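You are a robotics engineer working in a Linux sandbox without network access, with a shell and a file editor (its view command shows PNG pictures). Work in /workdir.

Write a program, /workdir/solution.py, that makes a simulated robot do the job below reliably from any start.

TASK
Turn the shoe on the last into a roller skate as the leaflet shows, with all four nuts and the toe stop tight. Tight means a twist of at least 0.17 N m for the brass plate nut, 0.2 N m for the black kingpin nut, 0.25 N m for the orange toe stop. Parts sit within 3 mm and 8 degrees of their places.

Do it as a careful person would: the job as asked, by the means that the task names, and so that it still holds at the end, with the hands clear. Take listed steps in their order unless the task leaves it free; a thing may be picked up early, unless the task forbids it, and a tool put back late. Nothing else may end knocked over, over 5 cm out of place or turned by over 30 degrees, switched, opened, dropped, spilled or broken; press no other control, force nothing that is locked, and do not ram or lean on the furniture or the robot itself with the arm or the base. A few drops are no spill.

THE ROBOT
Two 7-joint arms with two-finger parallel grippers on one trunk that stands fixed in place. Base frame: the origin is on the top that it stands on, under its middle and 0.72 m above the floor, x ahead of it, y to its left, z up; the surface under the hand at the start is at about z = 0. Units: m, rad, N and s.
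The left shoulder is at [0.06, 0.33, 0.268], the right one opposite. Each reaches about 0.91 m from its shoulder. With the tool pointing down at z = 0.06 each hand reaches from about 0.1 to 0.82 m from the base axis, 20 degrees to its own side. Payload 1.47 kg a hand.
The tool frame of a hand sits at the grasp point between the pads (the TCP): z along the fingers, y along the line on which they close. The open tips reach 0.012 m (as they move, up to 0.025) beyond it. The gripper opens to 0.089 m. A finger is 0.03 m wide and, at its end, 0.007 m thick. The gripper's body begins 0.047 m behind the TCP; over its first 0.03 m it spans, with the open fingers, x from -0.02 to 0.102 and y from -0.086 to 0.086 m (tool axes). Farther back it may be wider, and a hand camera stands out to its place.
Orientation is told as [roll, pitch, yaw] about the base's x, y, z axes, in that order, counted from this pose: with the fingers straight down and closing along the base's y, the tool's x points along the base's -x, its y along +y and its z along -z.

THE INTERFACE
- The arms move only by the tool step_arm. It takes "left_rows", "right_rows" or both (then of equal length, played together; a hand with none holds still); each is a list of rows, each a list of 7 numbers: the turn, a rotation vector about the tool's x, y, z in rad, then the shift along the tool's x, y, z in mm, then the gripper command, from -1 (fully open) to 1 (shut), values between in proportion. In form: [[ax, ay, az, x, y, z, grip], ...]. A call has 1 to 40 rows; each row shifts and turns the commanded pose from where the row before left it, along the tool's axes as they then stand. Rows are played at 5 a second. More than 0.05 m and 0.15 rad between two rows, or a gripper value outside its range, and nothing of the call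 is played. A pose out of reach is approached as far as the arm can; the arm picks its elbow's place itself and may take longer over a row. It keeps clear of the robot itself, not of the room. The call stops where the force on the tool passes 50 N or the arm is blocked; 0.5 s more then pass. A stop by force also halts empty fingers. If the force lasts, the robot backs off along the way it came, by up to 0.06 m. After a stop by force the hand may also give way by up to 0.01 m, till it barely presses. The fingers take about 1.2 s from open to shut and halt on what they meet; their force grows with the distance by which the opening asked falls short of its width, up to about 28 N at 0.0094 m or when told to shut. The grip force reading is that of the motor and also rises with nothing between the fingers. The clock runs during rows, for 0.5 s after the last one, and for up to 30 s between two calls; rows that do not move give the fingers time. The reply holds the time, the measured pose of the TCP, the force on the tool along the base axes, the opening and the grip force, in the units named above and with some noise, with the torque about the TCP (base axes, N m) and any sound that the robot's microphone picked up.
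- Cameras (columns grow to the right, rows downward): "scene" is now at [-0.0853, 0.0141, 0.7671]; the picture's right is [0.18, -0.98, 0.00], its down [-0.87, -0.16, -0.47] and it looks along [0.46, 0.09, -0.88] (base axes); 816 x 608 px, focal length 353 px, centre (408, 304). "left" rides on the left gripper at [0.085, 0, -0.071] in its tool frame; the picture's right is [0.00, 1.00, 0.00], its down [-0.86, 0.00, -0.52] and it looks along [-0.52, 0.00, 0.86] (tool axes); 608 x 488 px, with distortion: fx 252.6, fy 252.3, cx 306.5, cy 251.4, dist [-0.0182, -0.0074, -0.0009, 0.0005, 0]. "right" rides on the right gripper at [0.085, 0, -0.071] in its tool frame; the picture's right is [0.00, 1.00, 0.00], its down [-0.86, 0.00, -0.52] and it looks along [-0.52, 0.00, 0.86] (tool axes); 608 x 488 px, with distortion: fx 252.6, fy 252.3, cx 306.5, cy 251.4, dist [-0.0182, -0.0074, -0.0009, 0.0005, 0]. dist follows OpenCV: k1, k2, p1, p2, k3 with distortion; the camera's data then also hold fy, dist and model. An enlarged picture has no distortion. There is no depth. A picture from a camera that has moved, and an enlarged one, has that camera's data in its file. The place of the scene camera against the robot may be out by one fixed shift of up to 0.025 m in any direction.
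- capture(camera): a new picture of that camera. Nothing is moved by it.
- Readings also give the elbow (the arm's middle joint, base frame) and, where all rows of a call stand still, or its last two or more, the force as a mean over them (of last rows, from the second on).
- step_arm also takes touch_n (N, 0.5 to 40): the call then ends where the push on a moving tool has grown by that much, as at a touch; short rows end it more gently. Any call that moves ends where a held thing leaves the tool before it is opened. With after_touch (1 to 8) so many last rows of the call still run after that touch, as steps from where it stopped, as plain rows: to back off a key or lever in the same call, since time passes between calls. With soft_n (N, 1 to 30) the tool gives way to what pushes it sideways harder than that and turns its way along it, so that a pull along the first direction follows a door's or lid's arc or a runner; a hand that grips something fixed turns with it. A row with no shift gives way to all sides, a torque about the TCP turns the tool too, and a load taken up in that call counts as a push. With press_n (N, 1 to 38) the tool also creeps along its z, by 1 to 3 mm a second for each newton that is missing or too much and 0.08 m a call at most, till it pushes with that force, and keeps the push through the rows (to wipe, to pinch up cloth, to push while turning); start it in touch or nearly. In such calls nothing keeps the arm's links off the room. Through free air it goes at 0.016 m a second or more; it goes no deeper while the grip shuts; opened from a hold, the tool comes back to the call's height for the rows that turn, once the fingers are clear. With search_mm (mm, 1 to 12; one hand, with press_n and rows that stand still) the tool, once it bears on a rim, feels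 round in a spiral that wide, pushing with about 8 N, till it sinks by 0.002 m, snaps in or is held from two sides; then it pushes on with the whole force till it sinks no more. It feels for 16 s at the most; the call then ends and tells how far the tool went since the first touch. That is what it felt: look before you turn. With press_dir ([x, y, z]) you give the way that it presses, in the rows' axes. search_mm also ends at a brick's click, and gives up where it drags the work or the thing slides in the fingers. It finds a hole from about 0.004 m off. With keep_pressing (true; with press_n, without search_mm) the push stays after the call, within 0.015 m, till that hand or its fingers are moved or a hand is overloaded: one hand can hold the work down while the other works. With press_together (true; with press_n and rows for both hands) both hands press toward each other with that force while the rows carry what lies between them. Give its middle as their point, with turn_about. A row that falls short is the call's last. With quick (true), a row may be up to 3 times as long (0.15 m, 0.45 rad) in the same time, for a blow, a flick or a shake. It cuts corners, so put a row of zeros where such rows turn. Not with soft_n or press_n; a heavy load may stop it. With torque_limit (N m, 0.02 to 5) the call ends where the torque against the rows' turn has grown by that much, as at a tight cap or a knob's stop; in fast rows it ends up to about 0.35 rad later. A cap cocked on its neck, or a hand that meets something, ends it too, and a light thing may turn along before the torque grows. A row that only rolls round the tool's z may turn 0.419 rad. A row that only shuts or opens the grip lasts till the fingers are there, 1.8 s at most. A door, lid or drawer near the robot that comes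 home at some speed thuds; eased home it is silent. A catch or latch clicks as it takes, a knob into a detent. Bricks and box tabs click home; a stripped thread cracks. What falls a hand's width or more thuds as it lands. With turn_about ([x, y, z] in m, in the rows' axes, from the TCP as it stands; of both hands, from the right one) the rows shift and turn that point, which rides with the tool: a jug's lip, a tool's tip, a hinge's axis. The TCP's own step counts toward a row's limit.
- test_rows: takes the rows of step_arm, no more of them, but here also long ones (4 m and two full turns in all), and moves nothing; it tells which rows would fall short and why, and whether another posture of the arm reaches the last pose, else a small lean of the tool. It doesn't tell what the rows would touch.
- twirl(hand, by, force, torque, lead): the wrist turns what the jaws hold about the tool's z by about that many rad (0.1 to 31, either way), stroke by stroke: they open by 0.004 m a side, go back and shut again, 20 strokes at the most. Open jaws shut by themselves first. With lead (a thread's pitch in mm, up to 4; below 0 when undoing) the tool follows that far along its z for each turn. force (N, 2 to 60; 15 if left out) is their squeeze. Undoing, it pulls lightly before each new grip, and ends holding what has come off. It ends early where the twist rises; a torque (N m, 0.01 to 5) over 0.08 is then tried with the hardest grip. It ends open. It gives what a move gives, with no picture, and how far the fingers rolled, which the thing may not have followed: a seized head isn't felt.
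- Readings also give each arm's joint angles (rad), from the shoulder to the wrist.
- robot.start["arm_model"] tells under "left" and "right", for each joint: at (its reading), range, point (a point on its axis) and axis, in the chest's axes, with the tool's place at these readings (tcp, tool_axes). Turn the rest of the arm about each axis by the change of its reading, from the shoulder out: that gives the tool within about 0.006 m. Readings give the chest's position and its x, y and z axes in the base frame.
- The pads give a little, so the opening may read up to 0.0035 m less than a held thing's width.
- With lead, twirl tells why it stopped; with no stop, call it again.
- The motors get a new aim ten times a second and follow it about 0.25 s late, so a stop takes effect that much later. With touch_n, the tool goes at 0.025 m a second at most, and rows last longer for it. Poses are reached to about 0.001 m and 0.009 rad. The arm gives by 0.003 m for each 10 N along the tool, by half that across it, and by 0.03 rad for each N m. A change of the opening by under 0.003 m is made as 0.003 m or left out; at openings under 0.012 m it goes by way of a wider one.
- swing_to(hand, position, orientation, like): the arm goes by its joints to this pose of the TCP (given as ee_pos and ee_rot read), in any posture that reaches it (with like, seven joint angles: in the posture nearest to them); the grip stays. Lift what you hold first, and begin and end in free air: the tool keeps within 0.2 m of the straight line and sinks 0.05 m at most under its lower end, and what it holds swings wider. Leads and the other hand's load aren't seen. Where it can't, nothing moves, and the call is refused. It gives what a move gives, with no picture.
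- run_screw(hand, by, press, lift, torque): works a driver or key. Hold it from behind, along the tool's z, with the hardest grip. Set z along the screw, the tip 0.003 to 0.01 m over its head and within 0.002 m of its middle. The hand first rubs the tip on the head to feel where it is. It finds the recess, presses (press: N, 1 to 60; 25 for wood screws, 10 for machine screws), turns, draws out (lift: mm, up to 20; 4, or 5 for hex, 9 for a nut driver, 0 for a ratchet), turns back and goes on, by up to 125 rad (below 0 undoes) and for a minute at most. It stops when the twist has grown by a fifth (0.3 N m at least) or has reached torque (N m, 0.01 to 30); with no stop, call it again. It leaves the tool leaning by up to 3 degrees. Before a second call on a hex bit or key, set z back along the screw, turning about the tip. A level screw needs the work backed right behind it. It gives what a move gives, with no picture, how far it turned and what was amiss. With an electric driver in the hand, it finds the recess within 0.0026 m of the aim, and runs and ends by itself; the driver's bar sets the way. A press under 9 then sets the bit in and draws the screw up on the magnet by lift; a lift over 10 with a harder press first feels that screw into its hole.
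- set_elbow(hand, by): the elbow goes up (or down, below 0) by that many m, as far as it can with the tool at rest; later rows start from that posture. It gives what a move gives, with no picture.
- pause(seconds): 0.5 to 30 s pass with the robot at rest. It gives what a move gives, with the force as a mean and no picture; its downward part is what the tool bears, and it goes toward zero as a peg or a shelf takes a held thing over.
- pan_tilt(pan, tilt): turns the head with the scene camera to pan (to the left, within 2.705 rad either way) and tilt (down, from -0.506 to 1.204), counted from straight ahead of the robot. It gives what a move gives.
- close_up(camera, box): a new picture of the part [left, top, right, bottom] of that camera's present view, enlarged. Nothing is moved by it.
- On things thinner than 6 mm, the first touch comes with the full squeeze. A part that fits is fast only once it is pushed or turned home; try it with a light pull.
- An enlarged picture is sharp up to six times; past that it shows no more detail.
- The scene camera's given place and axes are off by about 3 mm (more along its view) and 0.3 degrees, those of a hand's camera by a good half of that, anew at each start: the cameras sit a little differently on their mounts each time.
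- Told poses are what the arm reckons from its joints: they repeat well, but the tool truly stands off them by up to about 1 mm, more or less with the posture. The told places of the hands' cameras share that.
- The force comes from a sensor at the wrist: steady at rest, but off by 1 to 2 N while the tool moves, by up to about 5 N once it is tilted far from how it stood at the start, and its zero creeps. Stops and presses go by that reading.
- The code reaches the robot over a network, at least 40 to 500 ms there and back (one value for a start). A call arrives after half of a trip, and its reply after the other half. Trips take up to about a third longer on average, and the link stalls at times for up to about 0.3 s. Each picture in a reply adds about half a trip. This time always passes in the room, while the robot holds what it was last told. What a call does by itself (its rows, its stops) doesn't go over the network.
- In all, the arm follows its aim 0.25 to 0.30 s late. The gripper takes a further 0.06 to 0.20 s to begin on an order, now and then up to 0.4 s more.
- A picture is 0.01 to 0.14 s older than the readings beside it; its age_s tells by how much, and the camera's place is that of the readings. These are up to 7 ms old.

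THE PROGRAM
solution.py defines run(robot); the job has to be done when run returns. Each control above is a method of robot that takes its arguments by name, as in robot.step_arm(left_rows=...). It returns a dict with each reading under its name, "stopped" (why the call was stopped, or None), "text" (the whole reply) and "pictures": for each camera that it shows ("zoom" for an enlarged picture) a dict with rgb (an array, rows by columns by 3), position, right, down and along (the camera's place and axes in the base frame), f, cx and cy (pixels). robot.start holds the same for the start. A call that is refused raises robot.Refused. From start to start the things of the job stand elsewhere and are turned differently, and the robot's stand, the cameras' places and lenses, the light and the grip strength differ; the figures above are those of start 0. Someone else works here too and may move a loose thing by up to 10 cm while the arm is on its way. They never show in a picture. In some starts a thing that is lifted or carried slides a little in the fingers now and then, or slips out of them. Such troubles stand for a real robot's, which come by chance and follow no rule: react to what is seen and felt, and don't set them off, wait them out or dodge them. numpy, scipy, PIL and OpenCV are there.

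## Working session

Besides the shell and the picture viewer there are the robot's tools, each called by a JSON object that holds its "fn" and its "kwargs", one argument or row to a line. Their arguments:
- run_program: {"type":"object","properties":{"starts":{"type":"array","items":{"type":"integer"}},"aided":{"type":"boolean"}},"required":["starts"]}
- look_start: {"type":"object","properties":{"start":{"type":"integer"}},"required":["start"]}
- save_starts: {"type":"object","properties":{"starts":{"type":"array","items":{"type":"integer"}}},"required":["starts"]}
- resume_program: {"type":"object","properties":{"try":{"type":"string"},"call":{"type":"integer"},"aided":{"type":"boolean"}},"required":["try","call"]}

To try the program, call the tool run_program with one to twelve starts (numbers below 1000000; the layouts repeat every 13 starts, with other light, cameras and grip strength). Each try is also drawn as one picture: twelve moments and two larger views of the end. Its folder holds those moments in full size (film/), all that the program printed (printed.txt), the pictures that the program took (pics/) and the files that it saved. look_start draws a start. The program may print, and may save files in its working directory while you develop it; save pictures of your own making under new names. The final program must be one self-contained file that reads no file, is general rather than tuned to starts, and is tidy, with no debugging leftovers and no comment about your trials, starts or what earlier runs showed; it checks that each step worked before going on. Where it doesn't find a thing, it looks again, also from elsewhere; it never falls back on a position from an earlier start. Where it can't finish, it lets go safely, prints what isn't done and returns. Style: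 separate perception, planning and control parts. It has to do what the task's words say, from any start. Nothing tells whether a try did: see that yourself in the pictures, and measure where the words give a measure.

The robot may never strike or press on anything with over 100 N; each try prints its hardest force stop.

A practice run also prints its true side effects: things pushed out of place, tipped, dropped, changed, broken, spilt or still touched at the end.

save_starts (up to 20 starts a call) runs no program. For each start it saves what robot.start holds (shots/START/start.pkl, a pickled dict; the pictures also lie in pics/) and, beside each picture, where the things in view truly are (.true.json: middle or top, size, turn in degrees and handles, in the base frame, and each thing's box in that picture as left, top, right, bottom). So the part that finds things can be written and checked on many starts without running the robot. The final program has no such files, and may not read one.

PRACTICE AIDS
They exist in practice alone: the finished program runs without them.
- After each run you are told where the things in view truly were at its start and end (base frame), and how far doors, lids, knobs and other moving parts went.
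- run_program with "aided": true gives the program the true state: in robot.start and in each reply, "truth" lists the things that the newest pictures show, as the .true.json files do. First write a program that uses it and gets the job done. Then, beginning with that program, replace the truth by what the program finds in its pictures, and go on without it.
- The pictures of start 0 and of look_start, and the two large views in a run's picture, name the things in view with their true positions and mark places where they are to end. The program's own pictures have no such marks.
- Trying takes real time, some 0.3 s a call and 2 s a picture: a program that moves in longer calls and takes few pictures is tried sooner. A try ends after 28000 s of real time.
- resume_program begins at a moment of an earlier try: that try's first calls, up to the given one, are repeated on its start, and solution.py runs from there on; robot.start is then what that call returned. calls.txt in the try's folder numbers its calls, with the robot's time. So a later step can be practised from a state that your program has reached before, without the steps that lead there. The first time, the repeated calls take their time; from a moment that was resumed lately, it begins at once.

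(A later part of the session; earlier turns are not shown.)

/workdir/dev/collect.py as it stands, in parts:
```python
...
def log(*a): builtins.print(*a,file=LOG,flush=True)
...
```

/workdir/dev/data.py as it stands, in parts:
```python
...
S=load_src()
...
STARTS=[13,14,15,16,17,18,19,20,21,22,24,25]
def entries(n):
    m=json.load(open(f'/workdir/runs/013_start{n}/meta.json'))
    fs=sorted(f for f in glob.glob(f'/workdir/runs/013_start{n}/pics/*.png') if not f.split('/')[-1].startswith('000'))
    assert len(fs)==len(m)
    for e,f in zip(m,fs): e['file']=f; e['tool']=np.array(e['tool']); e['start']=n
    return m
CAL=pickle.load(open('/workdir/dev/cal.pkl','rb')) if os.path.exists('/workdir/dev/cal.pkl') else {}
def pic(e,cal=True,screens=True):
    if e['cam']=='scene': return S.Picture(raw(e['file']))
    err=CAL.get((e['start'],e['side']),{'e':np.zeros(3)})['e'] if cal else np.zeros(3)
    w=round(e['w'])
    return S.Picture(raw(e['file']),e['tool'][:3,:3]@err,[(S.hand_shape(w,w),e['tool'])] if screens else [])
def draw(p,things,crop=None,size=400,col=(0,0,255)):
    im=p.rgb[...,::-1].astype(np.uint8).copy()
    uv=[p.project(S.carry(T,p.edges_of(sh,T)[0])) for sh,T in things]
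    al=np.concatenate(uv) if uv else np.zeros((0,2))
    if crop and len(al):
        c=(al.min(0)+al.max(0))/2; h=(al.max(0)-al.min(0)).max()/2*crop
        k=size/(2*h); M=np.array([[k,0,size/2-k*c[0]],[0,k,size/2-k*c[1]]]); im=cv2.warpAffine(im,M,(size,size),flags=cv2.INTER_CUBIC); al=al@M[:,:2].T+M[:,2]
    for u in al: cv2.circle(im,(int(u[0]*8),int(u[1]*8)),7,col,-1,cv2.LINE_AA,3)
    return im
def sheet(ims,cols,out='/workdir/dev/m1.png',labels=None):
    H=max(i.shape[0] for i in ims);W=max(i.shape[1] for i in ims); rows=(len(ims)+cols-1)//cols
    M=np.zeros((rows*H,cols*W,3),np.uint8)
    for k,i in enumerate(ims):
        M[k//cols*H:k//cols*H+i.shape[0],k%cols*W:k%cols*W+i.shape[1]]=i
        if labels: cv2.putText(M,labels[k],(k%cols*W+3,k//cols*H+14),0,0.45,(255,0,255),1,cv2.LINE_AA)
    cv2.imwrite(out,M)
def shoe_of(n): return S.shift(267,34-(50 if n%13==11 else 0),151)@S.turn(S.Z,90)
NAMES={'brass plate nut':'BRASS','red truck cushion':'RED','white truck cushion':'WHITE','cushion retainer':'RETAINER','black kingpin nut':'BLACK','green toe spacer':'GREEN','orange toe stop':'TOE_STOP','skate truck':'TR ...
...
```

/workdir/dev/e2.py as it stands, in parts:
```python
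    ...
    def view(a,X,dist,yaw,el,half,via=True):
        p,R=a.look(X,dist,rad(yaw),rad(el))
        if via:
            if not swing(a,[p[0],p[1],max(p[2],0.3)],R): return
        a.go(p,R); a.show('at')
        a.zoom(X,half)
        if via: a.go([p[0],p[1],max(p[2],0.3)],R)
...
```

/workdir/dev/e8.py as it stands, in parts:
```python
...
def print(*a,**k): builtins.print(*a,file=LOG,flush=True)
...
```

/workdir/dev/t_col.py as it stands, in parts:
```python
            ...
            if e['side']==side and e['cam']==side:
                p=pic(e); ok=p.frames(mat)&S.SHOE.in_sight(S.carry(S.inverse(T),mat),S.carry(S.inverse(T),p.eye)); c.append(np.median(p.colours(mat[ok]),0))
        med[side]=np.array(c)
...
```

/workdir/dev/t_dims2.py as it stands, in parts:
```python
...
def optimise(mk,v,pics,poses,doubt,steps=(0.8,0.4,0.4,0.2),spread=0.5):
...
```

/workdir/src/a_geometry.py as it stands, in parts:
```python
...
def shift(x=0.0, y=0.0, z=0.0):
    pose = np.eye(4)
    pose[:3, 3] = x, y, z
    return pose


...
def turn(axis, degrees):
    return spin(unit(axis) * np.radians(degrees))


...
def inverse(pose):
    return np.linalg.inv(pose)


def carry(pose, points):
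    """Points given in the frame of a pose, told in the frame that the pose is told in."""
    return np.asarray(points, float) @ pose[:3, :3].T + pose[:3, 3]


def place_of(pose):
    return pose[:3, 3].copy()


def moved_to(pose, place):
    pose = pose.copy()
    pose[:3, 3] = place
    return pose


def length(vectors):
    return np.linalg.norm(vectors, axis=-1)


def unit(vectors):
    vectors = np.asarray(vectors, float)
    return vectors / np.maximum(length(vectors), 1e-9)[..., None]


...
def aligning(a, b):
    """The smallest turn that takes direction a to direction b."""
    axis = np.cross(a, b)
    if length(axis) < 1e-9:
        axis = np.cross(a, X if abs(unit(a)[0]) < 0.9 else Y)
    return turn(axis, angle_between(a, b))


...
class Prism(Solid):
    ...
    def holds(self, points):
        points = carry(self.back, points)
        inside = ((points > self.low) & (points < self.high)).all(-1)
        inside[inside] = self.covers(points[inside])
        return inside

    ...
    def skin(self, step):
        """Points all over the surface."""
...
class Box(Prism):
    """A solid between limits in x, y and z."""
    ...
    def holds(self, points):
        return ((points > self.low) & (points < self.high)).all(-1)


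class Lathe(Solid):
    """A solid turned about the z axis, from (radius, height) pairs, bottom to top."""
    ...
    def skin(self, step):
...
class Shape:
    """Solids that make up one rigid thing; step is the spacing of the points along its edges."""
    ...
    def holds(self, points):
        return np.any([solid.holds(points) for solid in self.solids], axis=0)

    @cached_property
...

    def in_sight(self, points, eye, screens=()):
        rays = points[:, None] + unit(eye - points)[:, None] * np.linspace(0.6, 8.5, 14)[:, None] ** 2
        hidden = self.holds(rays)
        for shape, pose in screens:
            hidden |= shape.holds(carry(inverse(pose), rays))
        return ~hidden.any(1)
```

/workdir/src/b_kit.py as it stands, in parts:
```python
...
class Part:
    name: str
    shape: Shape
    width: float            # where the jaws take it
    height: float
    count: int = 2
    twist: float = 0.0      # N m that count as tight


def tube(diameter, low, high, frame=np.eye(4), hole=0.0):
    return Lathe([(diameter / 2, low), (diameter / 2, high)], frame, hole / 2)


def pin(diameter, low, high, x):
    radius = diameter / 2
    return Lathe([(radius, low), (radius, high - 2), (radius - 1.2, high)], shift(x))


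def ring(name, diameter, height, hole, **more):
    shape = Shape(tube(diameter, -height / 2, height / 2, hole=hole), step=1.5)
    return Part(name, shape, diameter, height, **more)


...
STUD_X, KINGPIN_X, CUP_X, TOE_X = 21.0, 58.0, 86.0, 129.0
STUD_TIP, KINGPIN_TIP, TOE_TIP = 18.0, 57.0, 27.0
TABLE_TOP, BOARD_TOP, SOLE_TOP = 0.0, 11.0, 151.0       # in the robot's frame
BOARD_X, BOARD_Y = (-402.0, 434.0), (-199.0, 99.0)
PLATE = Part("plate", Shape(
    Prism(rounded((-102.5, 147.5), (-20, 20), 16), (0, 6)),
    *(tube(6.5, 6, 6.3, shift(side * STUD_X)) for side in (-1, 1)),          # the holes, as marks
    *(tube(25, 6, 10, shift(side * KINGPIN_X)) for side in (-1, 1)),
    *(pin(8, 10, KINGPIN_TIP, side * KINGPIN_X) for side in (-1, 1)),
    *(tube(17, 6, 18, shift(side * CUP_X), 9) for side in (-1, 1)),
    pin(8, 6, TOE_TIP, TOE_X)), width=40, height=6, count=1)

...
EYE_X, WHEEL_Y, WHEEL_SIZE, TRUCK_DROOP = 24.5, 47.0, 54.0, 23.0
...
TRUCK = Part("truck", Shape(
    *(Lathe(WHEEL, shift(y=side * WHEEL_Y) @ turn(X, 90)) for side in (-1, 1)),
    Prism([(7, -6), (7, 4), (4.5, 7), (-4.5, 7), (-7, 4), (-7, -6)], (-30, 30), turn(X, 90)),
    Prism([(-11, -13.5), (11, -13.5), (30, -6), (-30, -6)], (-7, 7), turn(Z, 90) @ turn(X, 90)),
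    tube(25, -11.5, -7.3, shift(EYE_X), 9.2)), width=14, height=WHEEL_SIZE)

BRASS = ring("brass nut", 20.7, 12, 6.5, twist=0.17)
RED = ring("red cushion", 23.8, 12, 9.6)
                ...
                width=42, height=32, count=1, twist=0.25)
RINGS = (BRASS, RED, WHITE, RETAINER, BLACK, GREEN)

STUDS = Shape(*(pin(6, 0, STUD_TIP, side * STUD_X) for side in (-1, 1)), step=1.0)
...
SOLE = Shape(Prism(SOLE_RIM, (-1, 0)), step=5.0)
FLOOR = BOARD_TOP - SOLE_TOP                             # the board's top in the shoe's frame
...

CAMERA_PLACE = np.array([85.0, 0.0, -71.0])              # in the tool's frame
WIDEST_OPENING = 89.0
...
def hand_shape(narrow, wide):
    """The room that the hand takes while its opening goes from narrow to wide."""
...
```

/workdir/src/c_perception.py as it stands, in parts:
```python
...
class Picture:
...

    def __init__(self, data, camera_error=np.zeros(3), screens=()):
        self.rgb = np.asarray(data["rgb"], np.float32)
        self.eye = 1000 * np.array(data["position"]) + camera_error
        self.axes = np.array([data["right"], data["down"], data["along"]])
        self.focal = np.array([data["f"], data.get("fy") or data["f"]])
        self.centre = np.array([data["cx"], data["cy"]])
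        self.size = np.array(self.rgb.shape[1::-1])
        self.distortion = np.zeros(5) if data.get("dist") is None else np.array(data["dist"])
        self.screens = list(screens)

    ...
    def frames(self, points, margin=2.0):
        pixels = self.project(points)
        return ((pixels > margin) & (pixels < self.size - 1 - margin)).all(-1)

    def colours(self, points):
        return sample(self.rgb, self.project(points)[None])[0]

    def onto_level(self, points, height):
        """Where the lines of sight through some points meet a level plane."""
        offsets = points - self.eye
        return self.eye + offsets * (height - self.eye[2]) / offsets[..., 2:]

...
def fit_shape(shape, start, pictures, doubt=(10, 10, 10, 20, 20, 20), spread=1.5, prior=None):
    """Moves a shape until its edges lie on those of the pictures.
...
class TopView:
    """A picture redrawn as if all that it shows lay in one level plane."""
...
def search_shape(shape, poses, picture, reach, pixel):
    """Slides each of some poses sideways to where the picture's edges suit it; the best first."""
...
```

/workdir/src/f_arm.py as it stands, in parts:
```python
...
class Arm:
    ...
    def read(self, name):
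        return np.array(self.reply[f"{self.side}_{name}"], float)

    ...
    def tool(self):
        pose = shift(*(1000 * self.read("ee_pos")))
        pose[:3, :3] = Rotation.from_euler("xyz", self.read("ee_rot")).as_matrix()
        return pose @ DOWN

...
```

View /workdir/dev/m1.png

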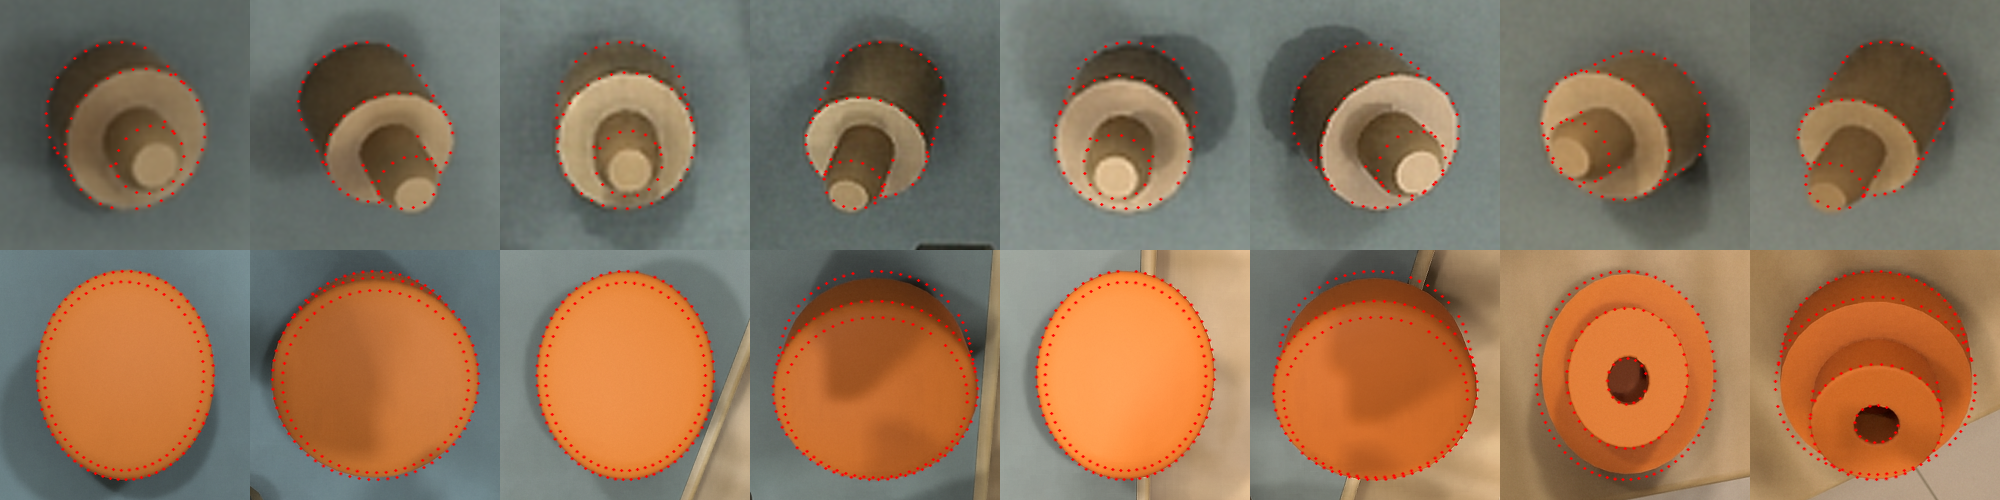

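```bash
cd /workdir/dev && cat > t_dims5.py <<'E'
from t_dims2 import *
def toe(r0,hz,R,zt,r2,sd): return S.Shape(S.tube(sd,-16,hz,hole=8.5),S.Lathe([(r0,hz),(R,zt),(r2,16)]))
gs=[g for g in G if g[0]['name']=='orange toe stop']
gs=[g for g in gs if g[0]['tilt']==0][:4]+[g for g in gs if g[0]['tilt']!=0]*3
pics=[[pic(e) for e in g[2]] for g in gs]; poses=[S.shift(*np.array(g[0]['centre'])*1000)@S.turn(S.X,g[0]['tilt']) for g in gs]
v=optimise(toe,dict(r0=19.5,hz=-2,R=21,zt=13.5,r2=19.5,sd=26),pics,poses,(10,10,.3,.1,.1,.1),(0.6,0.6,0.3,0.3))
print(np.array([T[:3,3] for T in poses]))
sheet([draw(p,[(toe(**v),T)],1.2,330) for T,ps in list(zip(poses,pics))[2:5] for p in ps],6)
E
python3 t_dims5.py; sed -i 's/; c.append(np.median(p.colours(mat\[ok\]),0))/; c+=[np.median(p.colours(mat[ok]),0)] if ok.sum()>20 else []/; /^    print(n,/d' t_col.py; python3 t_col.py
```

```text
0.682 {'r0': 20.1, 'hz': -2, 'R': 20.4, 'zt': 14.1, 'r2': 19.5, 'sd': 25.4}
0.717 {'r0': 20.1, 'hz': -2, 'R': 20.4, 'zt': 13.5, 'r2': 20.1, 'sd': 25.4}
0.762 {'r0': 20.1, 'hz': -2, 'R': 20.7, 'zt': 12.6, 'r2': 20.1, 'sd': 25.7}
0.763 {'r0': 20.1, 'hz': -2, 'R': 20.7, 'zt': 12.3, 'r2': 20.1, 'sd': 25.7}
[[ 239.67 -264.48   26.85]
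 [ 388.1  -339.78   27.  ]
 [ 418.89 -362.19   26.88]
 [ 295.83 -156.07   26.84]
 [ 240.69 -436.68   15.39]
 [ 240.69 -436.68   15.39]
 [ 240.69 -436.68   15.39]]
BRASS 38 H [38.21 38.42 44.04 49.38 51.52] S [0.25 0.3  0.49 0.67 0.7 ] V [119.44 149.97 220.74 258.57 263.77]
RED 38 H [-1.61 -0.43  0.24  1.49  3.59] S [0.55 0.57 0.61 0.73 0.75] V [ 95.57 133.99 185.84 216.01 221.68]
WHITE 42 H [-54.56 -35.06  -4.44  16.43  17.99] S [0.03 0.04 0.08 0.17 0.18] V [151.75 179.11 209.67 256.84 259.2 ]
RETAINER 48 H [-57.1  -51.2  -28.66 288.54 299.44] S [0.04 0.05 0.06 0.08 0.11] V [ 86.2  121.27 173.58 235.12 239.23]
BLACK 44 H [-48.97 241.52 257.41 271.78 299.13] S [0.05 0.06 0.1  0.12 0.12] V [21.4  25.61 55.61 71.14 73.06]
GREEN 23 H [136.46 137.31 140.61 142.2  142.65] S [0.55 0.55 0.57 0.59 0.59] V [102.22 104.66 147.99 212.57 230.15]
TOE_STOP 22 H [20.53 20.57 22.04 23.67 24.12] S [0.72 0.73 0.77 0.79 0.79] V [159.67 177.05 203.75 249.58 251.07]
```

View /workdir/dev/m1.png

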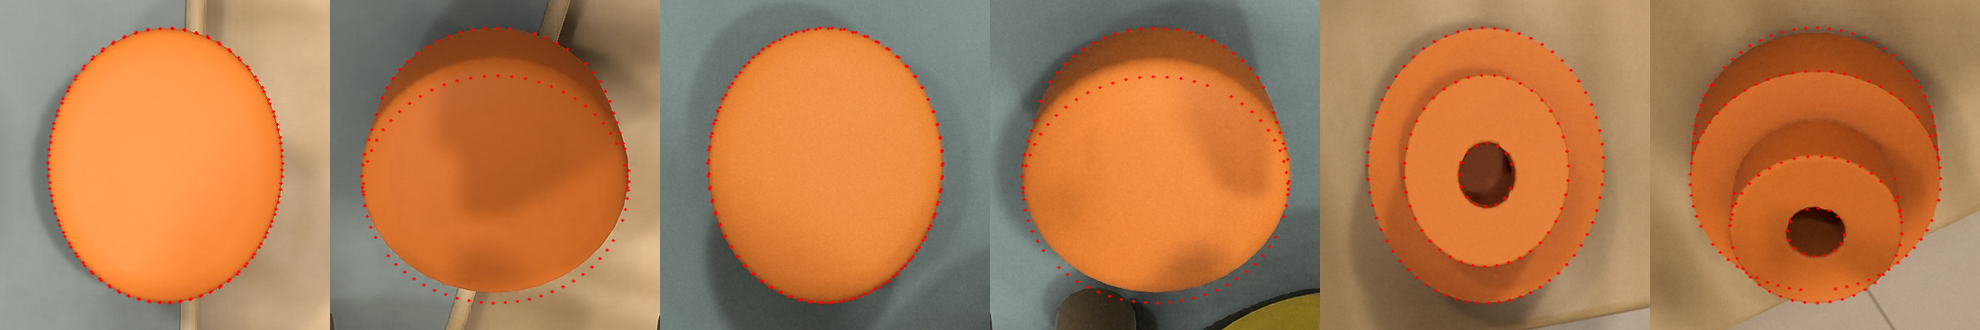

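```bash
cd /workdir/dev && sed -i 's/^def toe.*/def toe(r0,hz,R,zt,r2,z2,sd): return S.Shape(S.tube(sd,-16,hz,hole=8.5),S.Lathe([(r0,hz),(R,zt),(r2,z2),(8,16)]))/; s/dict(r0=19.5,hz=-2,R=21,zt=13.5,r2=19.5,sd=26)/dict(r0=20,hz=-2,R=21,zt=11,r2=17,z2=14,sd=25.7)/' t_dims5.py && python3 t_dims5.py
```

```text
0.831 {'r0': 20, 'hz': -2, 'R': 21, 'zt': 11, 'r2': 17, 'z2': 14, 'sd': 25.7}
0.835 {'r0': 20, 'hz': -2.6, 'R': 21, 'zt': 11, 'r2': 17, 'z2': 14, 'sd': 25.7}
0.835 {'r0': 20, 'hz': -2.6, 'R': 21, 'zt': 11, 'r2': 17, 'z2': 14, 'sd': 25.7}
0.835 {'r0': 20, 'hz': -2.6, 'R': 21, 'zt': 11, 'r2': 17, 'z2': 14, 'sd': 25.7}
[[ 239.73 -264.54   26.38]
 [ 387.97 -339.82   27.23]
 [ 418.69 -362.18   27.1 ]
 [ 295.89 -156.22   27.12]
 [ 240.69 -436.65   15.2 ]
 [ 240.69 -436.65   15.2 ]
 [ 240.69 -436.65   15.2 ]]
```

View /workdir/dev/m1.png

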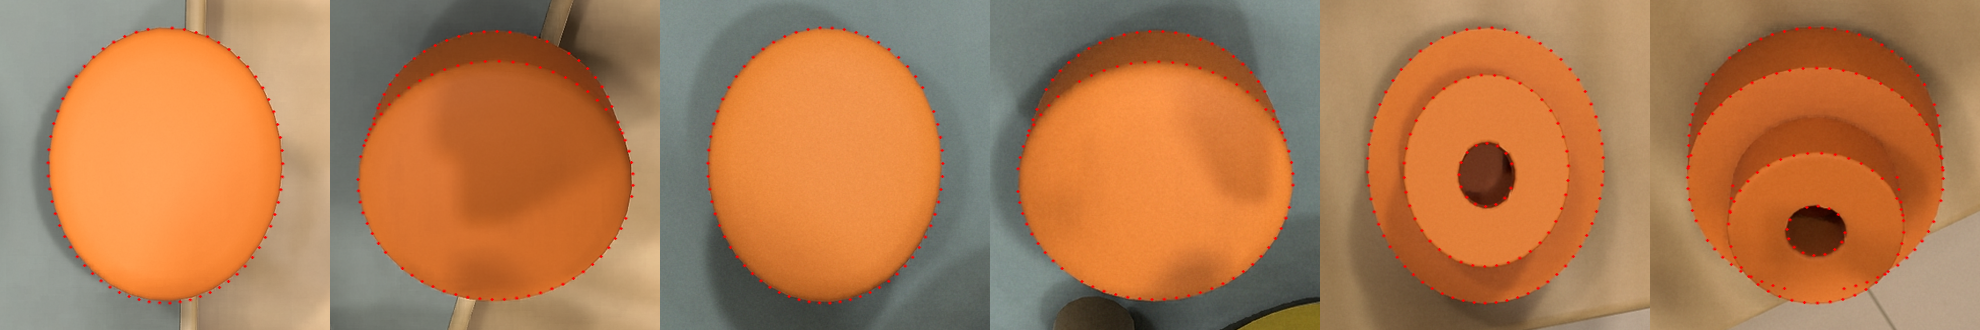

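```bash
cd /workdir && python3 - <<'E'
s=open('src/b_kit.py').read()
s=s.replace('''    height: float
    count: int = 2
    twist: float = 0.0      # N m that count as tight
''','''    height: float
    colour: tuple           # the ranges of its hue, saturation and value
    count: int = 2
    twist: float = 0.0      # N m that count as tight
''')
s=s.replace('''def ring(name, diameter, height, hole, **more):
    shape = Shape(tube(diameter, -height / 2, height / 2, hole=hole), step=1.5)
    return Part(name, shape, diameter, height, **more)
''','''def ring(name, diameter, height, hole, colour, **more):
    shape = Shape(tube(diameter, -height / 2, height / 2, hole=hole), step=1.5)
    return Part(name, shape, diameter, height, colour, **more)


def colour(hue=(-40, 320), saturation=(0, 1), value=(45, 999)):
    return hue, saturation, value
''')
s=s.replace("pin(8, 6, TOE_TIP, TOE_X)), width=40, height=6, count=1)","pin(8, 6, TOE_TIP, TOE_X)), width=40, height=6, colour=colour((195, 230), (0.38, 1)), count=1)")
s=s.replace("9.2)), width=14, height=WHEEL_SIZE)","9.2)), width=14, height=WHEEL_SIZE, colour=colour((40, 62), (0.56, 1)))")
a=s.index('BRASS = ring'); b=s.index('RINGS = ')
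s=s[:a]+'''BRASS = ring("brass nut", 20.7, 12, 6.5, colour((37, 80), (0.16, 1)), twist=0.17)
RED = ring("red cushion", 23.8, 12, 9.6, colour((-20, 12), (0.35, 1)))
WHITE = ring("white cushion", 21.8, 12, 9.4, colour(saturation=(0, 0.22), value=(110, 999)))
RETAINER = ring("retainer", 25.6, 5, 9.8, colour(saturation=(0, 0.18), value=(60, 999)))
BLACK = ring("black nut", 24.7, 12.6, 8.5, colour(value=(0, 88)), twist=0.2)
GREEN = ring("green spacer", 21.6, 10, 9.8, colour((115, 170), (0.28, 1)), count=1)
TOE_STOP = Part("toe stop", Shape(tube(25.7, -16, -2.5, hole=8.5), Lathe([(20, -2.5), (21, 11), (17, 14), (8, 16)])),
                width=41.5, height=32, colour=colour((13, 31), (0.6, 1)), count=1, twist=0.25)
'''+s[b:]
s=s.replace("RINGS = (BRASS, RED, WHITE, RETAINER, BLACK, GREEN)","RINGS = (BRASS, RED, WHITE, RETAINER, BLACK, GREEN)\nPARTS = (PLATE, TRUCK, TOE_STOP, *RINGS)")
a=s.index('PEGS = '); b=s.index('CAMERA_PLACE =')
s=s[:a]+'''PEGS = [(-234.5, -5), (-344.5, -5)]
RESTS = [*(Box((x - 5, x + 5), (-170, -120), (FLOOR, FLOOR + 10)) for x in (-84.5, 105.5)),    # battens
         *(Box((x - 8, x + 8), (-37, -3), (FLOOR, FLOOR + 7.5)) for x in (335, 397))]          # blocks
STANDS = Shape(*RESTS, *(tube(diameter, FLOOR, FLOOR + height, shift(*peg))
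                         for peg in PEGS for diameter, height in ((16, 14.5), (7.5, 26))))
BOARD = Box(BOARD_X, BOARD_Y, (TABLE_TOP - SOLE_TOP, FLOOR))
BOARD_COLOUR = np.array([122.0, 131.0, 127.0])


class Ground:
    """The table with the board on it, placed by the pose of the shoe."""

    def __init__(self, shoe):
        self.shoe, self.back = shoe, inverse(shoe)

    def over(self, box, points, margin=0.0):
        local = carry(self.back, points)[..., :2]
        return ((local > box.low[:2] - margin) & (local < box.high[:2] + margin)).all(-1)

    def level(self, points, margin=0.0, rests=RESTS):
        """The height of the top under each point."""
        tops = [np.where(self.over(box, points, margin), SOLE_TOP + box.high[2], TABLE_TOP) for box in (BOARD, *rests)]
        return np.max(tops, axis=0)

    def gap(self, shape, pose):
        """How far a shape could sink from a pose."""
        points = carry(pose, shape.skin)
        return (points[:, 2] - self.level(points, -1.5)).min()


'''+s[b:]
open('src/b_kit.py','w').write(s)
E
cat > src/c2_finding.py <<'E'


# =================================================================================================
# Perception: finding the shoe and the loose parts
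# =================================================================================================

@dataclass(eq=False)
class Thing:
    part: Part
    pose: np.ndarray

    @property
    def place(self):
        return place_of(self.pose)

    @property
    def points(self):
        return carry(self.pose, self.part.shape.skin)


def find_sole(picture, middle, reach):
    """The best match for the rim of the sole, however it is turned."""
    poses = [shift(*middle[:2], SOLE_TOP) @ turn(Z, yaw) for yaw in range(0, 360, 6)]
    fits = [fit_shape(SOLE, fit.pose, [picture], (30, 30, 0.1, 0.1, 0.1, 10), 4)
            for fit in search_shape(SOLE, poses, picture, reach, 3.0)[:6]]
    return max(fits, key=lambda fit: fit.quality)


def find_studs(picture, shoe):
    """The shoe's pose by its two studs, near an expected one."""
    poses = [shoe @ turn(Z, yaw) @ shift(z=z) for yaw in (-2, 0, 2) for z in (-3.5, 0, 3.5)]
    start = search_shape(STUDS, poses, picture, 12, 0.4)[0].pose
    return fit_shape(STUDS, start, [picture], (10, 10, 10, 0.02, 0.02, 5), 0.8, prior=shoe)


def calibrate(sightings):
    """From (tool, shoe as seen) pairs: the shoe's pose, the camera's error in the tool's frame,
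    and how far the sightings disagree."""
    matrix = np.vstack([np.c_[X, Y, -tool[:3, :3]] for tool, _ in sightings])
    seen = np.concatenate([place_of(shoe) - SOLE_TOP * Z for _, shoe in sightings])
    answer = np.linalg.lstsq(matrix, seen, rcond=None)[0]
    along = sum(shoe[:3, 0] for _, shoe in sightings) * (1, 1, 0)
    return shift(*answer[:2], SOLE_TOP) @ aligning(X, along), answer[2:], np.abs(matrix @ answer - seen).max()


def board_tint(picture, ground):
    """The gains that give the board its own colour in a picture, or None if too little shows."""
    points = BOARD.skin(20)
    points = carry(ground.shoe, points[points[:, 2] == FLOOR])
    points = points[picture.shows(points)]
    return BOARD_COLOUR / np.median(picture.colours(points), 0) if len(points) > 40 else None


def has_colour(part, rgb):
    hue, saturation, value = np.moveaxis(cv2.cvtColor(np.float32(rgb).reshape(-1, 1, 3), cv2.COLOR_RGB2HSV), -1, 0)
    tests = [(low <= measure) & (measure <= high)
             for measure, (low, high) in zip(((hue + 40) % 360 - 40, saturation, value), part.colour)]
    return np.all(tests, axis=0).reshape(np.shape(rgb)[:-1])


def peaks_of(scores, least, apart):
    """The (row, column) of each summit of a map, the highest first."""
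    summits = (scores >= least) & (scores == cv2.dilate(scores, np.ones((apart, apart))))
    return sorted(zip(*np.nonzero(summits)), key=lambda cell: -scores[cell])


def find_spots(view):
    """Places in a top view where something the size of a ring differs from all around it."""
    levels = np.log(view.rgb + 25)
    look = levels - 0.6 * levels.mean(2, keepdims=True)
    radii = view.pixel * np.hypot(*np.mgrid[-5:6, -5:6])
    band = ((radii > 4.5) & (radii < 9)).astype(np.float32)
    inner, outer = cv2.filter2D(look, -1, band / band.sum()), cv2.GaussianBlur(look, (0, 0), 0.8)
    ways = [np.rint(turn(Z, angle)[:2, 0] * 21 / view.pixel).astype(int) for angle in range(0, 360, 20)]
    differences = np.sort([length(inner - np.roll(outer, way, (0, 1))) for way in ways], axis=0)
    scores = cv2.GaussianBlur(differences[1], (0, 0), 1.0) * view.shown
    return [view.points[cell] for cell in peaks_of(scores, 0.075, 9)]


def find_patches(part, view):
    """Rough poses of a large part, by where a top view has its colour in its outline."""
    mask = (has_colour(part, view.rgb) & view.shown).astype(np.float32)
    outline = Shape(*part.shape.solids[:2])
    count = int(1.15 * np.abs(outline.skin).max() / view.pixel) + 6
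    cells = view.pixel * np.stack(np.meshgrid(*[np.arange(-count, count + 1)] * 2, [1.0]), -1)[:, :, 0]
    yaws, scores = [0] if part is TOE_STOP else range(0, 180, 10), []
    for yaw in yaws:
        inside = outline.holds(carry(turn(Z, -yaw), cells)).astype(np.float32)
        around = cv2.dilate(inside, np.ones((11, 11))) - cv2.dilate(inside, np.ones((5, 5)))
        scores.append(cv2.filter2D(mask, -1, inside / inside.sum() - around / around.sum()))
    return [shift(*view.points[cell]) @ turn(Z, yaws[np.argmax([layer[cell] for layer in scores])])
            for cell in peaks_of(np.max(scores, axis=0), 0.58, 21)]


def ways_to_lie(part):
    """The turns in which a part may lie, the usual one first."""
    if part is PLATE:
        return [turn(Z, yaw + flip) for yaw in (0, -4, 4) for flip in (0, 180)]
    if part is TRUCK:
        return [turn(Z, yaw + flip) @ turn(Y, droop)
                for droop in (TRUCK_DROOP, 5, 42) for yaw in (0, -7, 7) for flip in (0, 180)]
    leans = [turn(Z, yaw) @ turn(Y, 36) for yaw in range(0, 360, 30)]
    if part is TOE_STOP:
        return [np.eye(4), turn(Y, 180), *leans, *(turn(Z, yaw) @ turn(Y, 90) for yaw in range(0, 360, 20))]
    return [np.eye(4), *leans, *(turn(Z, yaw) @ turn(Y, 90) for yaw in range(0, 180, 20))]


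def rested(part, pose, picture, ground):
    """A pose slid along the line of sight until the part lies on the ground."""
    for _ in range(2):
        pose = moved_to(pose, picture.onto_level(place_of(pose), pose[2, 3] - ground.gap(part.shape, pose)))
    return pose


def colour_share(part, pose, picture):
    """The share of a part's visible surface that has the part's colour in a picture."""
    points = part.shape.skin
    points = carry(pose, points[part.shape.in_sight(points, carry(inverse(pose), picture.eye))])
    return has_colour(part, picture.colours(points[picture.shows(points)])).mean() if picture.shows(points).any() else 0


def locate(part, rough, picture, ground, reach=12.0):
    """How a part lies near a rough pose, as far as one picture tells."""
    poses = [rested(part, rough @ way, picture, ground) for way in ways_to_lie(part)]
    pixel = 0.6 if part in RINGS else 1.2
    fits = []
    for start in search_shape(part.shape, poses, picture, reach, pixel)[:3]:
        prior = rested(part, start.pose, picture, ground)
        fits.append(fit_shape(part.shape, prior, [picture], (4, 4, 4, 15, 15, 15), 2.5 * pixel))
    return max(fits, key=lambda fit: fit.quality)
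E
python3 - <<'E'
s=open('/workdir/src/c_perception.py').read()
s=s.replace('''    def colours(self, points):''','''    def shows(self, points):
        return self.frames(points) & ~screened(points, self.eye, self.screens)

    def colours(self, points):''')
s=s.replace('''def __init__(self, data, camera_error=np.zeros(3), screens=()):
        self.rgb = np.asarray(data["rgb"], np.float32)''','''def __init__(self, data, camera_error=np.zeros(3), tint=1.0, screens=()):
        self.rgb = np.float32(np.asarray(data["rgb"]) * tint)''')
open('/workdir/src/c_perception.py','w').write(s)
s=open('/workdir/src/a_geometry.py').read()
a=s.index('    def in_sight(')
s=s[:a]+'''    def in_sight(self, points, eye, screens=()):
        return ~screened(points, eye, [(self, np.eye(4)), *screens])


def screened(points, eye, screens):
    """Which points are hidden from an eye by any of some (shape, pose) pairs."""
    rays = points[:, None] + unit(eye - points)[:, None] * np.linspace(0.6, 12.5, 22)[:, None] ** 2
    hidden = np.zeros(len(points), bool)
    for shape, pose in screens:
        hidden |= shape.holds(carry(inverse(pose), rays)).any(1)
    return hidden
'''
s=s.replace('''        return np.any([solid.holds(points) for solid in self.solids], axis=0)
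''','''        inside = ((points > self.skin.min(0) - 1) & (points < self.skin.max(0) + 1)).all(-1)
        inside[inside] = np.any([solid.holds(points[inside]) for solid in self.solids], axis=0)
        return inside
''')
open('/workdir/src/a_geometry.py','w').write(s)
s=open('/workdir/dev/data.py').read()
s=s.replace("def pic(e,cal=True,screens=True):","TINT={}\ndef tint(n,side):\n    if (n,side) not in TINT: TINT[n,side]=1.0; TINT[n,side]=S.board_tint(pic([e for e in entries(n) if e['side']==side and e['tag']=='shoe'][0]),S.Ground(shoe_of(n)))\n    return TINT[n,side]\ndef pic(e,cal=True,screens=True):")
s=s.replace("@err,[(S.hand_shape(w,w),e['tool'])] if screens else [])","@err,tint(e['start'],e['side']),[(S.hand_shape(w,w),e['tool'])]+([] if e['tag']=='studs' else [(S.SHOE,shoe_of(e['start']))]) if screens else [])")
s=s.replace("im=p.rgb[...,::-1].astype(np.uint8).copy()","im=np.clip(p.rgb[...,::-1],0,255).astype(np.uint8).copy()")
open('/workdir/dev/data.py','w').write(s)
E
mv src/c_perception.py src/c1_fitting.py; cd dev; cat > t_find.py <<'E'
from data import *
np.set_printoptions(precision=2,suppress=True,linewidth=170)
ims=[];lab=[]
for n in STARTS:
    E=entries(n); T=shoe_of(n); g=S.Ground(T); seen={}; false=0; t0=time.time()
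    for k,e in enumerate([e for e in E if e['tag']=='survey']):
        p=pic(e); v=S.TopView(p,S.carry(T,(16,-50,S.FLOOR+9)),530,2.0)
        v.shown&=g.over(S.BOARD,v.points,110)
        sp=np.array(S.find_spots(v)).reshape(-1,3); sp=sp[p.shows(sp)]
        pt={P:S.find_patches(P,v) for P in (S.PLATE,S.TRUCK,S.TOE_STOP)}
        im=np.clip(v.rgb[...,::-1],0,255).astype(np.uint8).copy()
        for s in sp: cv2.circle(im,tuple(map(int,v.cells(s))),10,(0,0,255))
        for P in pt:
            for Q in pt[P]: cv2.line(im,tuple(map(int,v.cells(S.carry(Q,(0,-40,0))))),tuple(map(int,v.cells(S.carry(Q,(0,40,0))))),(255,0,255),2)
        if n in (14,18) and k in (0,1,3,4,5,6): ims.append(im[:,130:400].transpose(1,0,2)[::-1,::-1].copy()); lab.append(f'{n} {k}')
        for t in e['truth']:
            if t['name'] not in NAMES: continue
            P=getattr(S,NAMES[t['name']]); c=np.array(t['centre'])*1000; key=(P.name,*c.round())
            if not p.shows(c[None]+(0,0,6))[0] or not p.frames(c,15): continue
            c2=p.onto_level(c,20)
            cand=np.array([Q[:3,3] for Q in pt[P]]).reshape(-1,3) if P in pt else sp
            d=S.length(cand-c2).min(initial=999); seen.setdefault(key,[]).append(d<(35 if P in pt else 9))
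        false+=len(sp)
    print(n,'spots',false,round(time.time()-t0,1),[(k[0],int(k[1]),int(k[2]),f'{sum(v)}/{len(v)}') for k,v in seen.items() if sum(v)<len(v)],flush=True)
sheet(ims,3,labels=lab)
E
python3 t_find.py
```

```text
13 spots 598 6.0 [('plate', 412, 53, '3/4'), ('truck', 369, -180, '3/4')]
14 spots 557 5.8 [('plate', 412, 53, '3/4'), ('retainer', 287, 431, '3/4')]
15 spots 567 5.8 [('plate', 412, 53, '3/4'), ('truck', 272, -181, '2/4'), ('truck', 298, -359, '2/4')]
16 spots 573 5.5 [('plate', 412, 53, '3/4'), ('brass nut', 463, -33, '3/4'), ('retainer', 287, 369, '3/5'), ('retainer', 287, 431, '3/4')]
17 spots 583 5.8 [('plate', 412, 53, '3/4'), ('truck', 205, -180, '3/4'), ('retainer', 287, 369, '3/5'), ('retainer', 287, 431, '3/4')]
18 spots 573 5.8 [('plate', 412, 53, '3/4'), ('truck', 258, -171, '2/3'), ('green spacer', 378, -154, '3/4'), ('red cushion', 484, 393, '4/5'), ('retainer', 287, 369, '3/5'), ('retainer', 287, 431, '3/4')]
19 spots 579 5.6 [('plate', 412, 53, '3/4'), ('truck', 272, -181, '2/4'), ('retainer', 287, 369, '4/5'), ('retainer', 287, 431, '3/4')]
20 spots 591 5.6 [('plate', 412, 53, '3/4'), ('truck', 230, -335, '3/4'), ('retainer', 287, 369, '4/5'), ('retainer', 287, 431, '3/4')]
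21 spots 582 5.6 [('plate', 412, 53, '3/4'), ('retainer', 287, 369, '4/5')]
22 spots 593 5.4 [('plate', 412, 53, '3/4'), ('truck', 316, -332, '4/5'), ('white cushion', 461, 310, '4/5')]
24 spots 659 5.7 [('plate', 412, 3, '3/4'), ('truck', 284, -284, '4/5'), ('retainer', 287, 319, '4/5'), ('retainer', 287, 381, '3/4')]
25 spots 655 5.6 [('plate', 412, 53, '3/4'), ('truck', 222, -208, '3/4'), ('white cushion', 464, 433, '4/5'), ('retainer', 287, 369, '4/5')]
```

View /workdir/dev/m1.png

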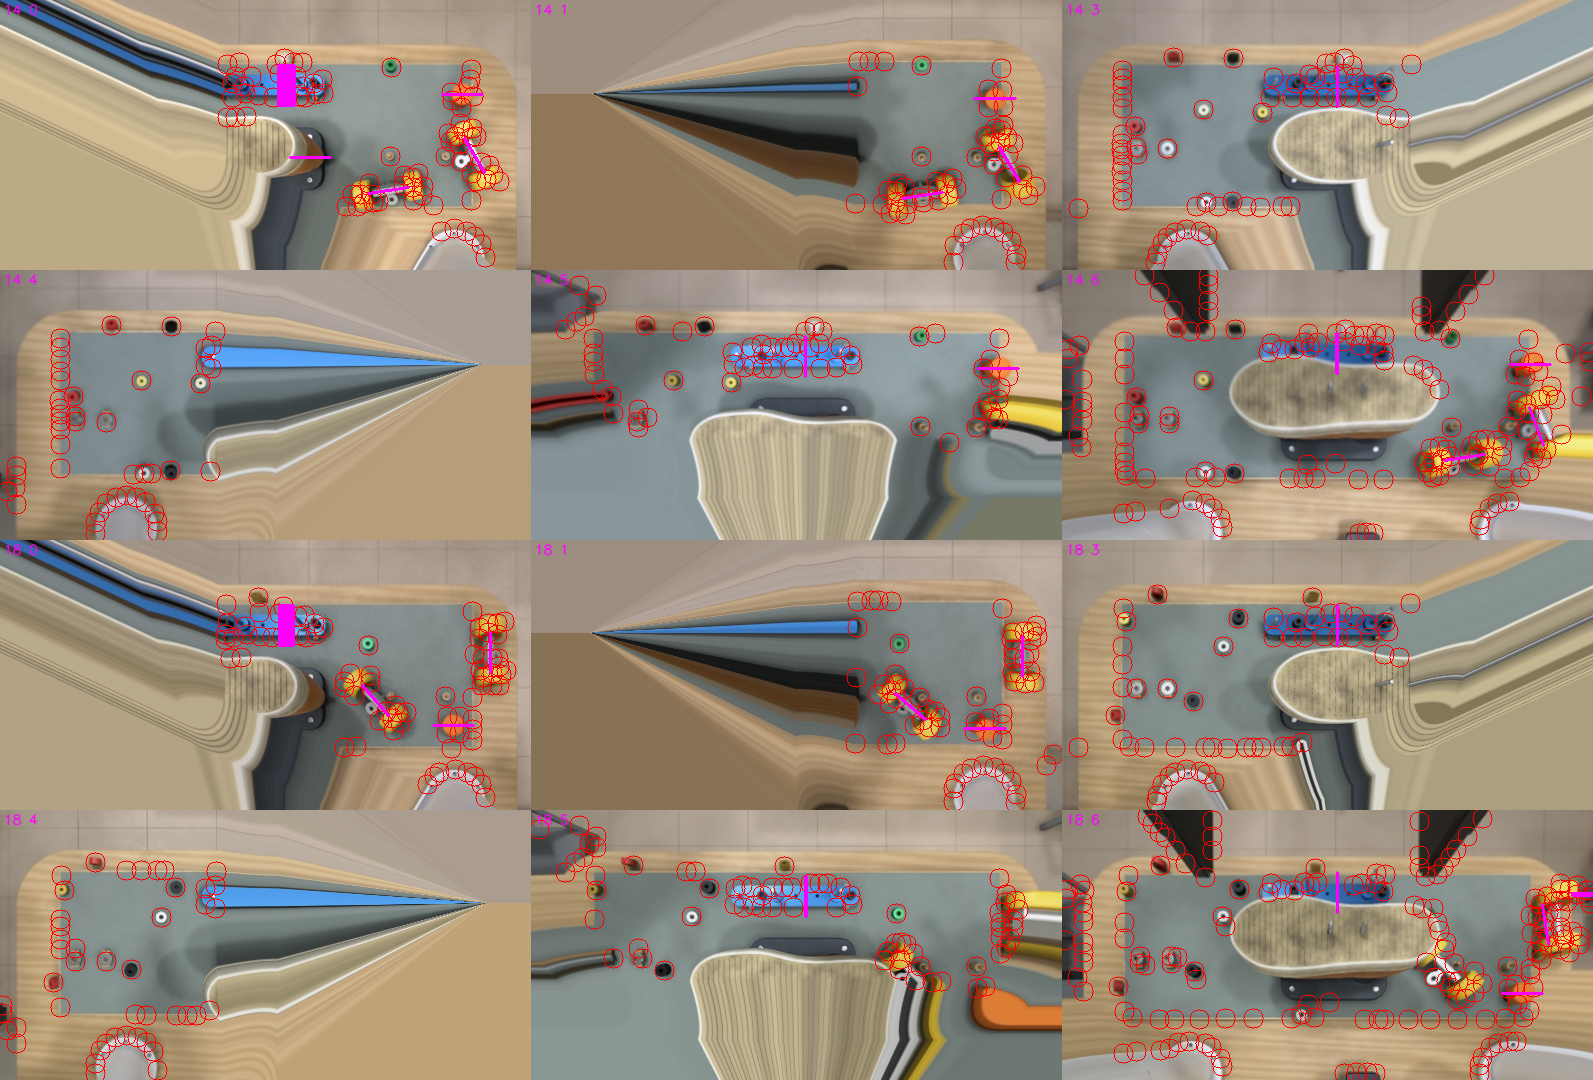

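```bash
cd /workdir && python3 - <<'E'
s=open('src/c2_finding.py').read()
a=s.index('def find_spots'); b=s.index('def find_patches')
s=s[:a]+'''def spot_scores(view):
    levels = np.log(cv2.GaussianBlur(view.rgb, (0, 0), 0.7) + 25)
    look = levels - 0.55 * levels.mean(2, keepdims=True)
    differences = []
    for angle in range(0, 360, 20):
        inner, near, far = (np.roll(look, np.rint(turn(Z, angle)[:2, 0] * radius / view.pixel).astype(int), (0, 1))
                            for radius in (7.5, 14.5, 19))
        differences.append(np.maximum(length(inner - near), length(inner - far)))
    return cv2.GaussianBlur(np.sort(differences, axis=0)[1:5].mean(0), (0, 0), 0.8) * view.shown


def find_spots(view):
    """Places in a top view where something the size of a ring differs from all around it."""
    return [view.points[cell] for cell in peaks_of(spot_scores(view), 0.06, 11)]


'''+s[b:]
open('src/c2_finding.py','w').write(s)
E
cd dev; cat > t_find2.py <<'E'
from data import *
np.set_printoptions(precision=2,suppress=True,linewidth=170)
ims=[];lab=[];true={};false=[]
for n in STARTS[::2]:
    E=entries(n); T=shoe_of(n); g=S.Ground(T)
    for k,e in enumerate([e for e in E if e['tag']=='survey']):
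        p=pic(e); v=S.TopView(p,S.carry(T,(16,-50,S.FLOOR+9)),530,2.0)
        v.shown&=g.over(S.BOARD,v.points,110)&(S.length((v.points-p.eye)[...,:2])<330)
        sc=S.spot_scores(v); cells=S.peaks_of(sc,0.04,11)
        sp=np.array([v.points[c] for c in cells]).reshape(-1,3); val=np.array([sc[c] for c in cells]); ok=p.shows(sp); sp,val=sp[ok],val[ok]
        used=np.zeros(len(sp),bool)
        for t in e['truth']:
            if t['name'] not in NAMES: continue
            P=getattr(S,NAMES[t['name']]); c=np.array(t['centre'])*1000; c2=p.onto_level(c,20)
            if P in S.RINGS:
                d=S.length(sp-c2); used|=d<12
                if p.shows(c[None]+(0,0,6))[0] and p.frames(c,15) and S.length((c-p.eye)[:2])<310: true.setdefault(P.name,[]).append(val[d<9].max(initial=0))
            else:
                loc=S.carry(S.inverse(S.shift(*c2)@S.turn(S.Z,t['yaw'])),sp); used|=(np.abs(loc[:,:2])<np.array(t['size'][:2])*500+12).all(1)
        for px in S.PEGS: used|=S.length(sp-S.carry(T,(*px,S.FLOOR+9)))<12
        false+=list(val[~used])
        im=np.clip(v.rgb[...,::-1],0,255).astype(np.uint8).copy()
        for s,x in zip(sp[~used],val[~used]): cv2.circle(im,tuple(map(int,v.cells(s))),10,(0,0,255) if x>0.08 else (255,0,0))
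        if n in (13,17) and k in (0,1,3,4,5,6): ims.append(im[:,130:400].transpose(1,0,2)[::-1,::-1].copy()); lab.append(f'{n} {k}')
for k,v in true.items(): print(k,len(v),np.sort(v)[:12],np.median(v))
print(len(false),[(th,(np.array(false)>th).sum()/48) for th in (.04,.05,.06,.08,.1,.12,.15)])
sheet(ims,3,labels=lab)
E
python3 t_find2.py
```

```text
green spacer 20 [0.32 0.34 0.35 0.35 0.36 0.36 0.37 0.37 0.37 0.38 0.38 0.38] 0.37803718
red cushion 34 [0.29 0.34 0.38 0.42 0.44 0.49 0.5  0.51 0.52 0.52 0.53 0.54] 0.55401355
white cushion 42 [0.12 0.17 0.17 0.18 0.22 0.25 0.25 0.26 0.27 0.27 0.27 0.27] 0.2951656
retainer 36 [0.09 0.09 0.09 0.1  0.1  0.1  0.1  0.11 0.11 0.11 0.11 0.11] 0.13646033
brass nut 43 [0.21 0.22 0.24 0.25 0.25 0.25 0.27 0.27 0.27 0.29 0.29 0.3 ] 0.32387322
black nut 41 [0.25 0.26 0.29 0.32 0.33 0.33 0.34 0.36 0.36 0.37 0.37 0.38] 0.47543517
574 [(0.04, np.float64(11.958333333333334)), (0.05, np.float64(8.0)), (0.06, np.float64(6.479166666666667)), (0.08, np.float64(3.5416666666666665)), (0.1, np.float64(1.1458333333333333)), (0.12, np.float64(0.2916666666666667)), (0.15, np.float64(0.020833333333333332))]
```

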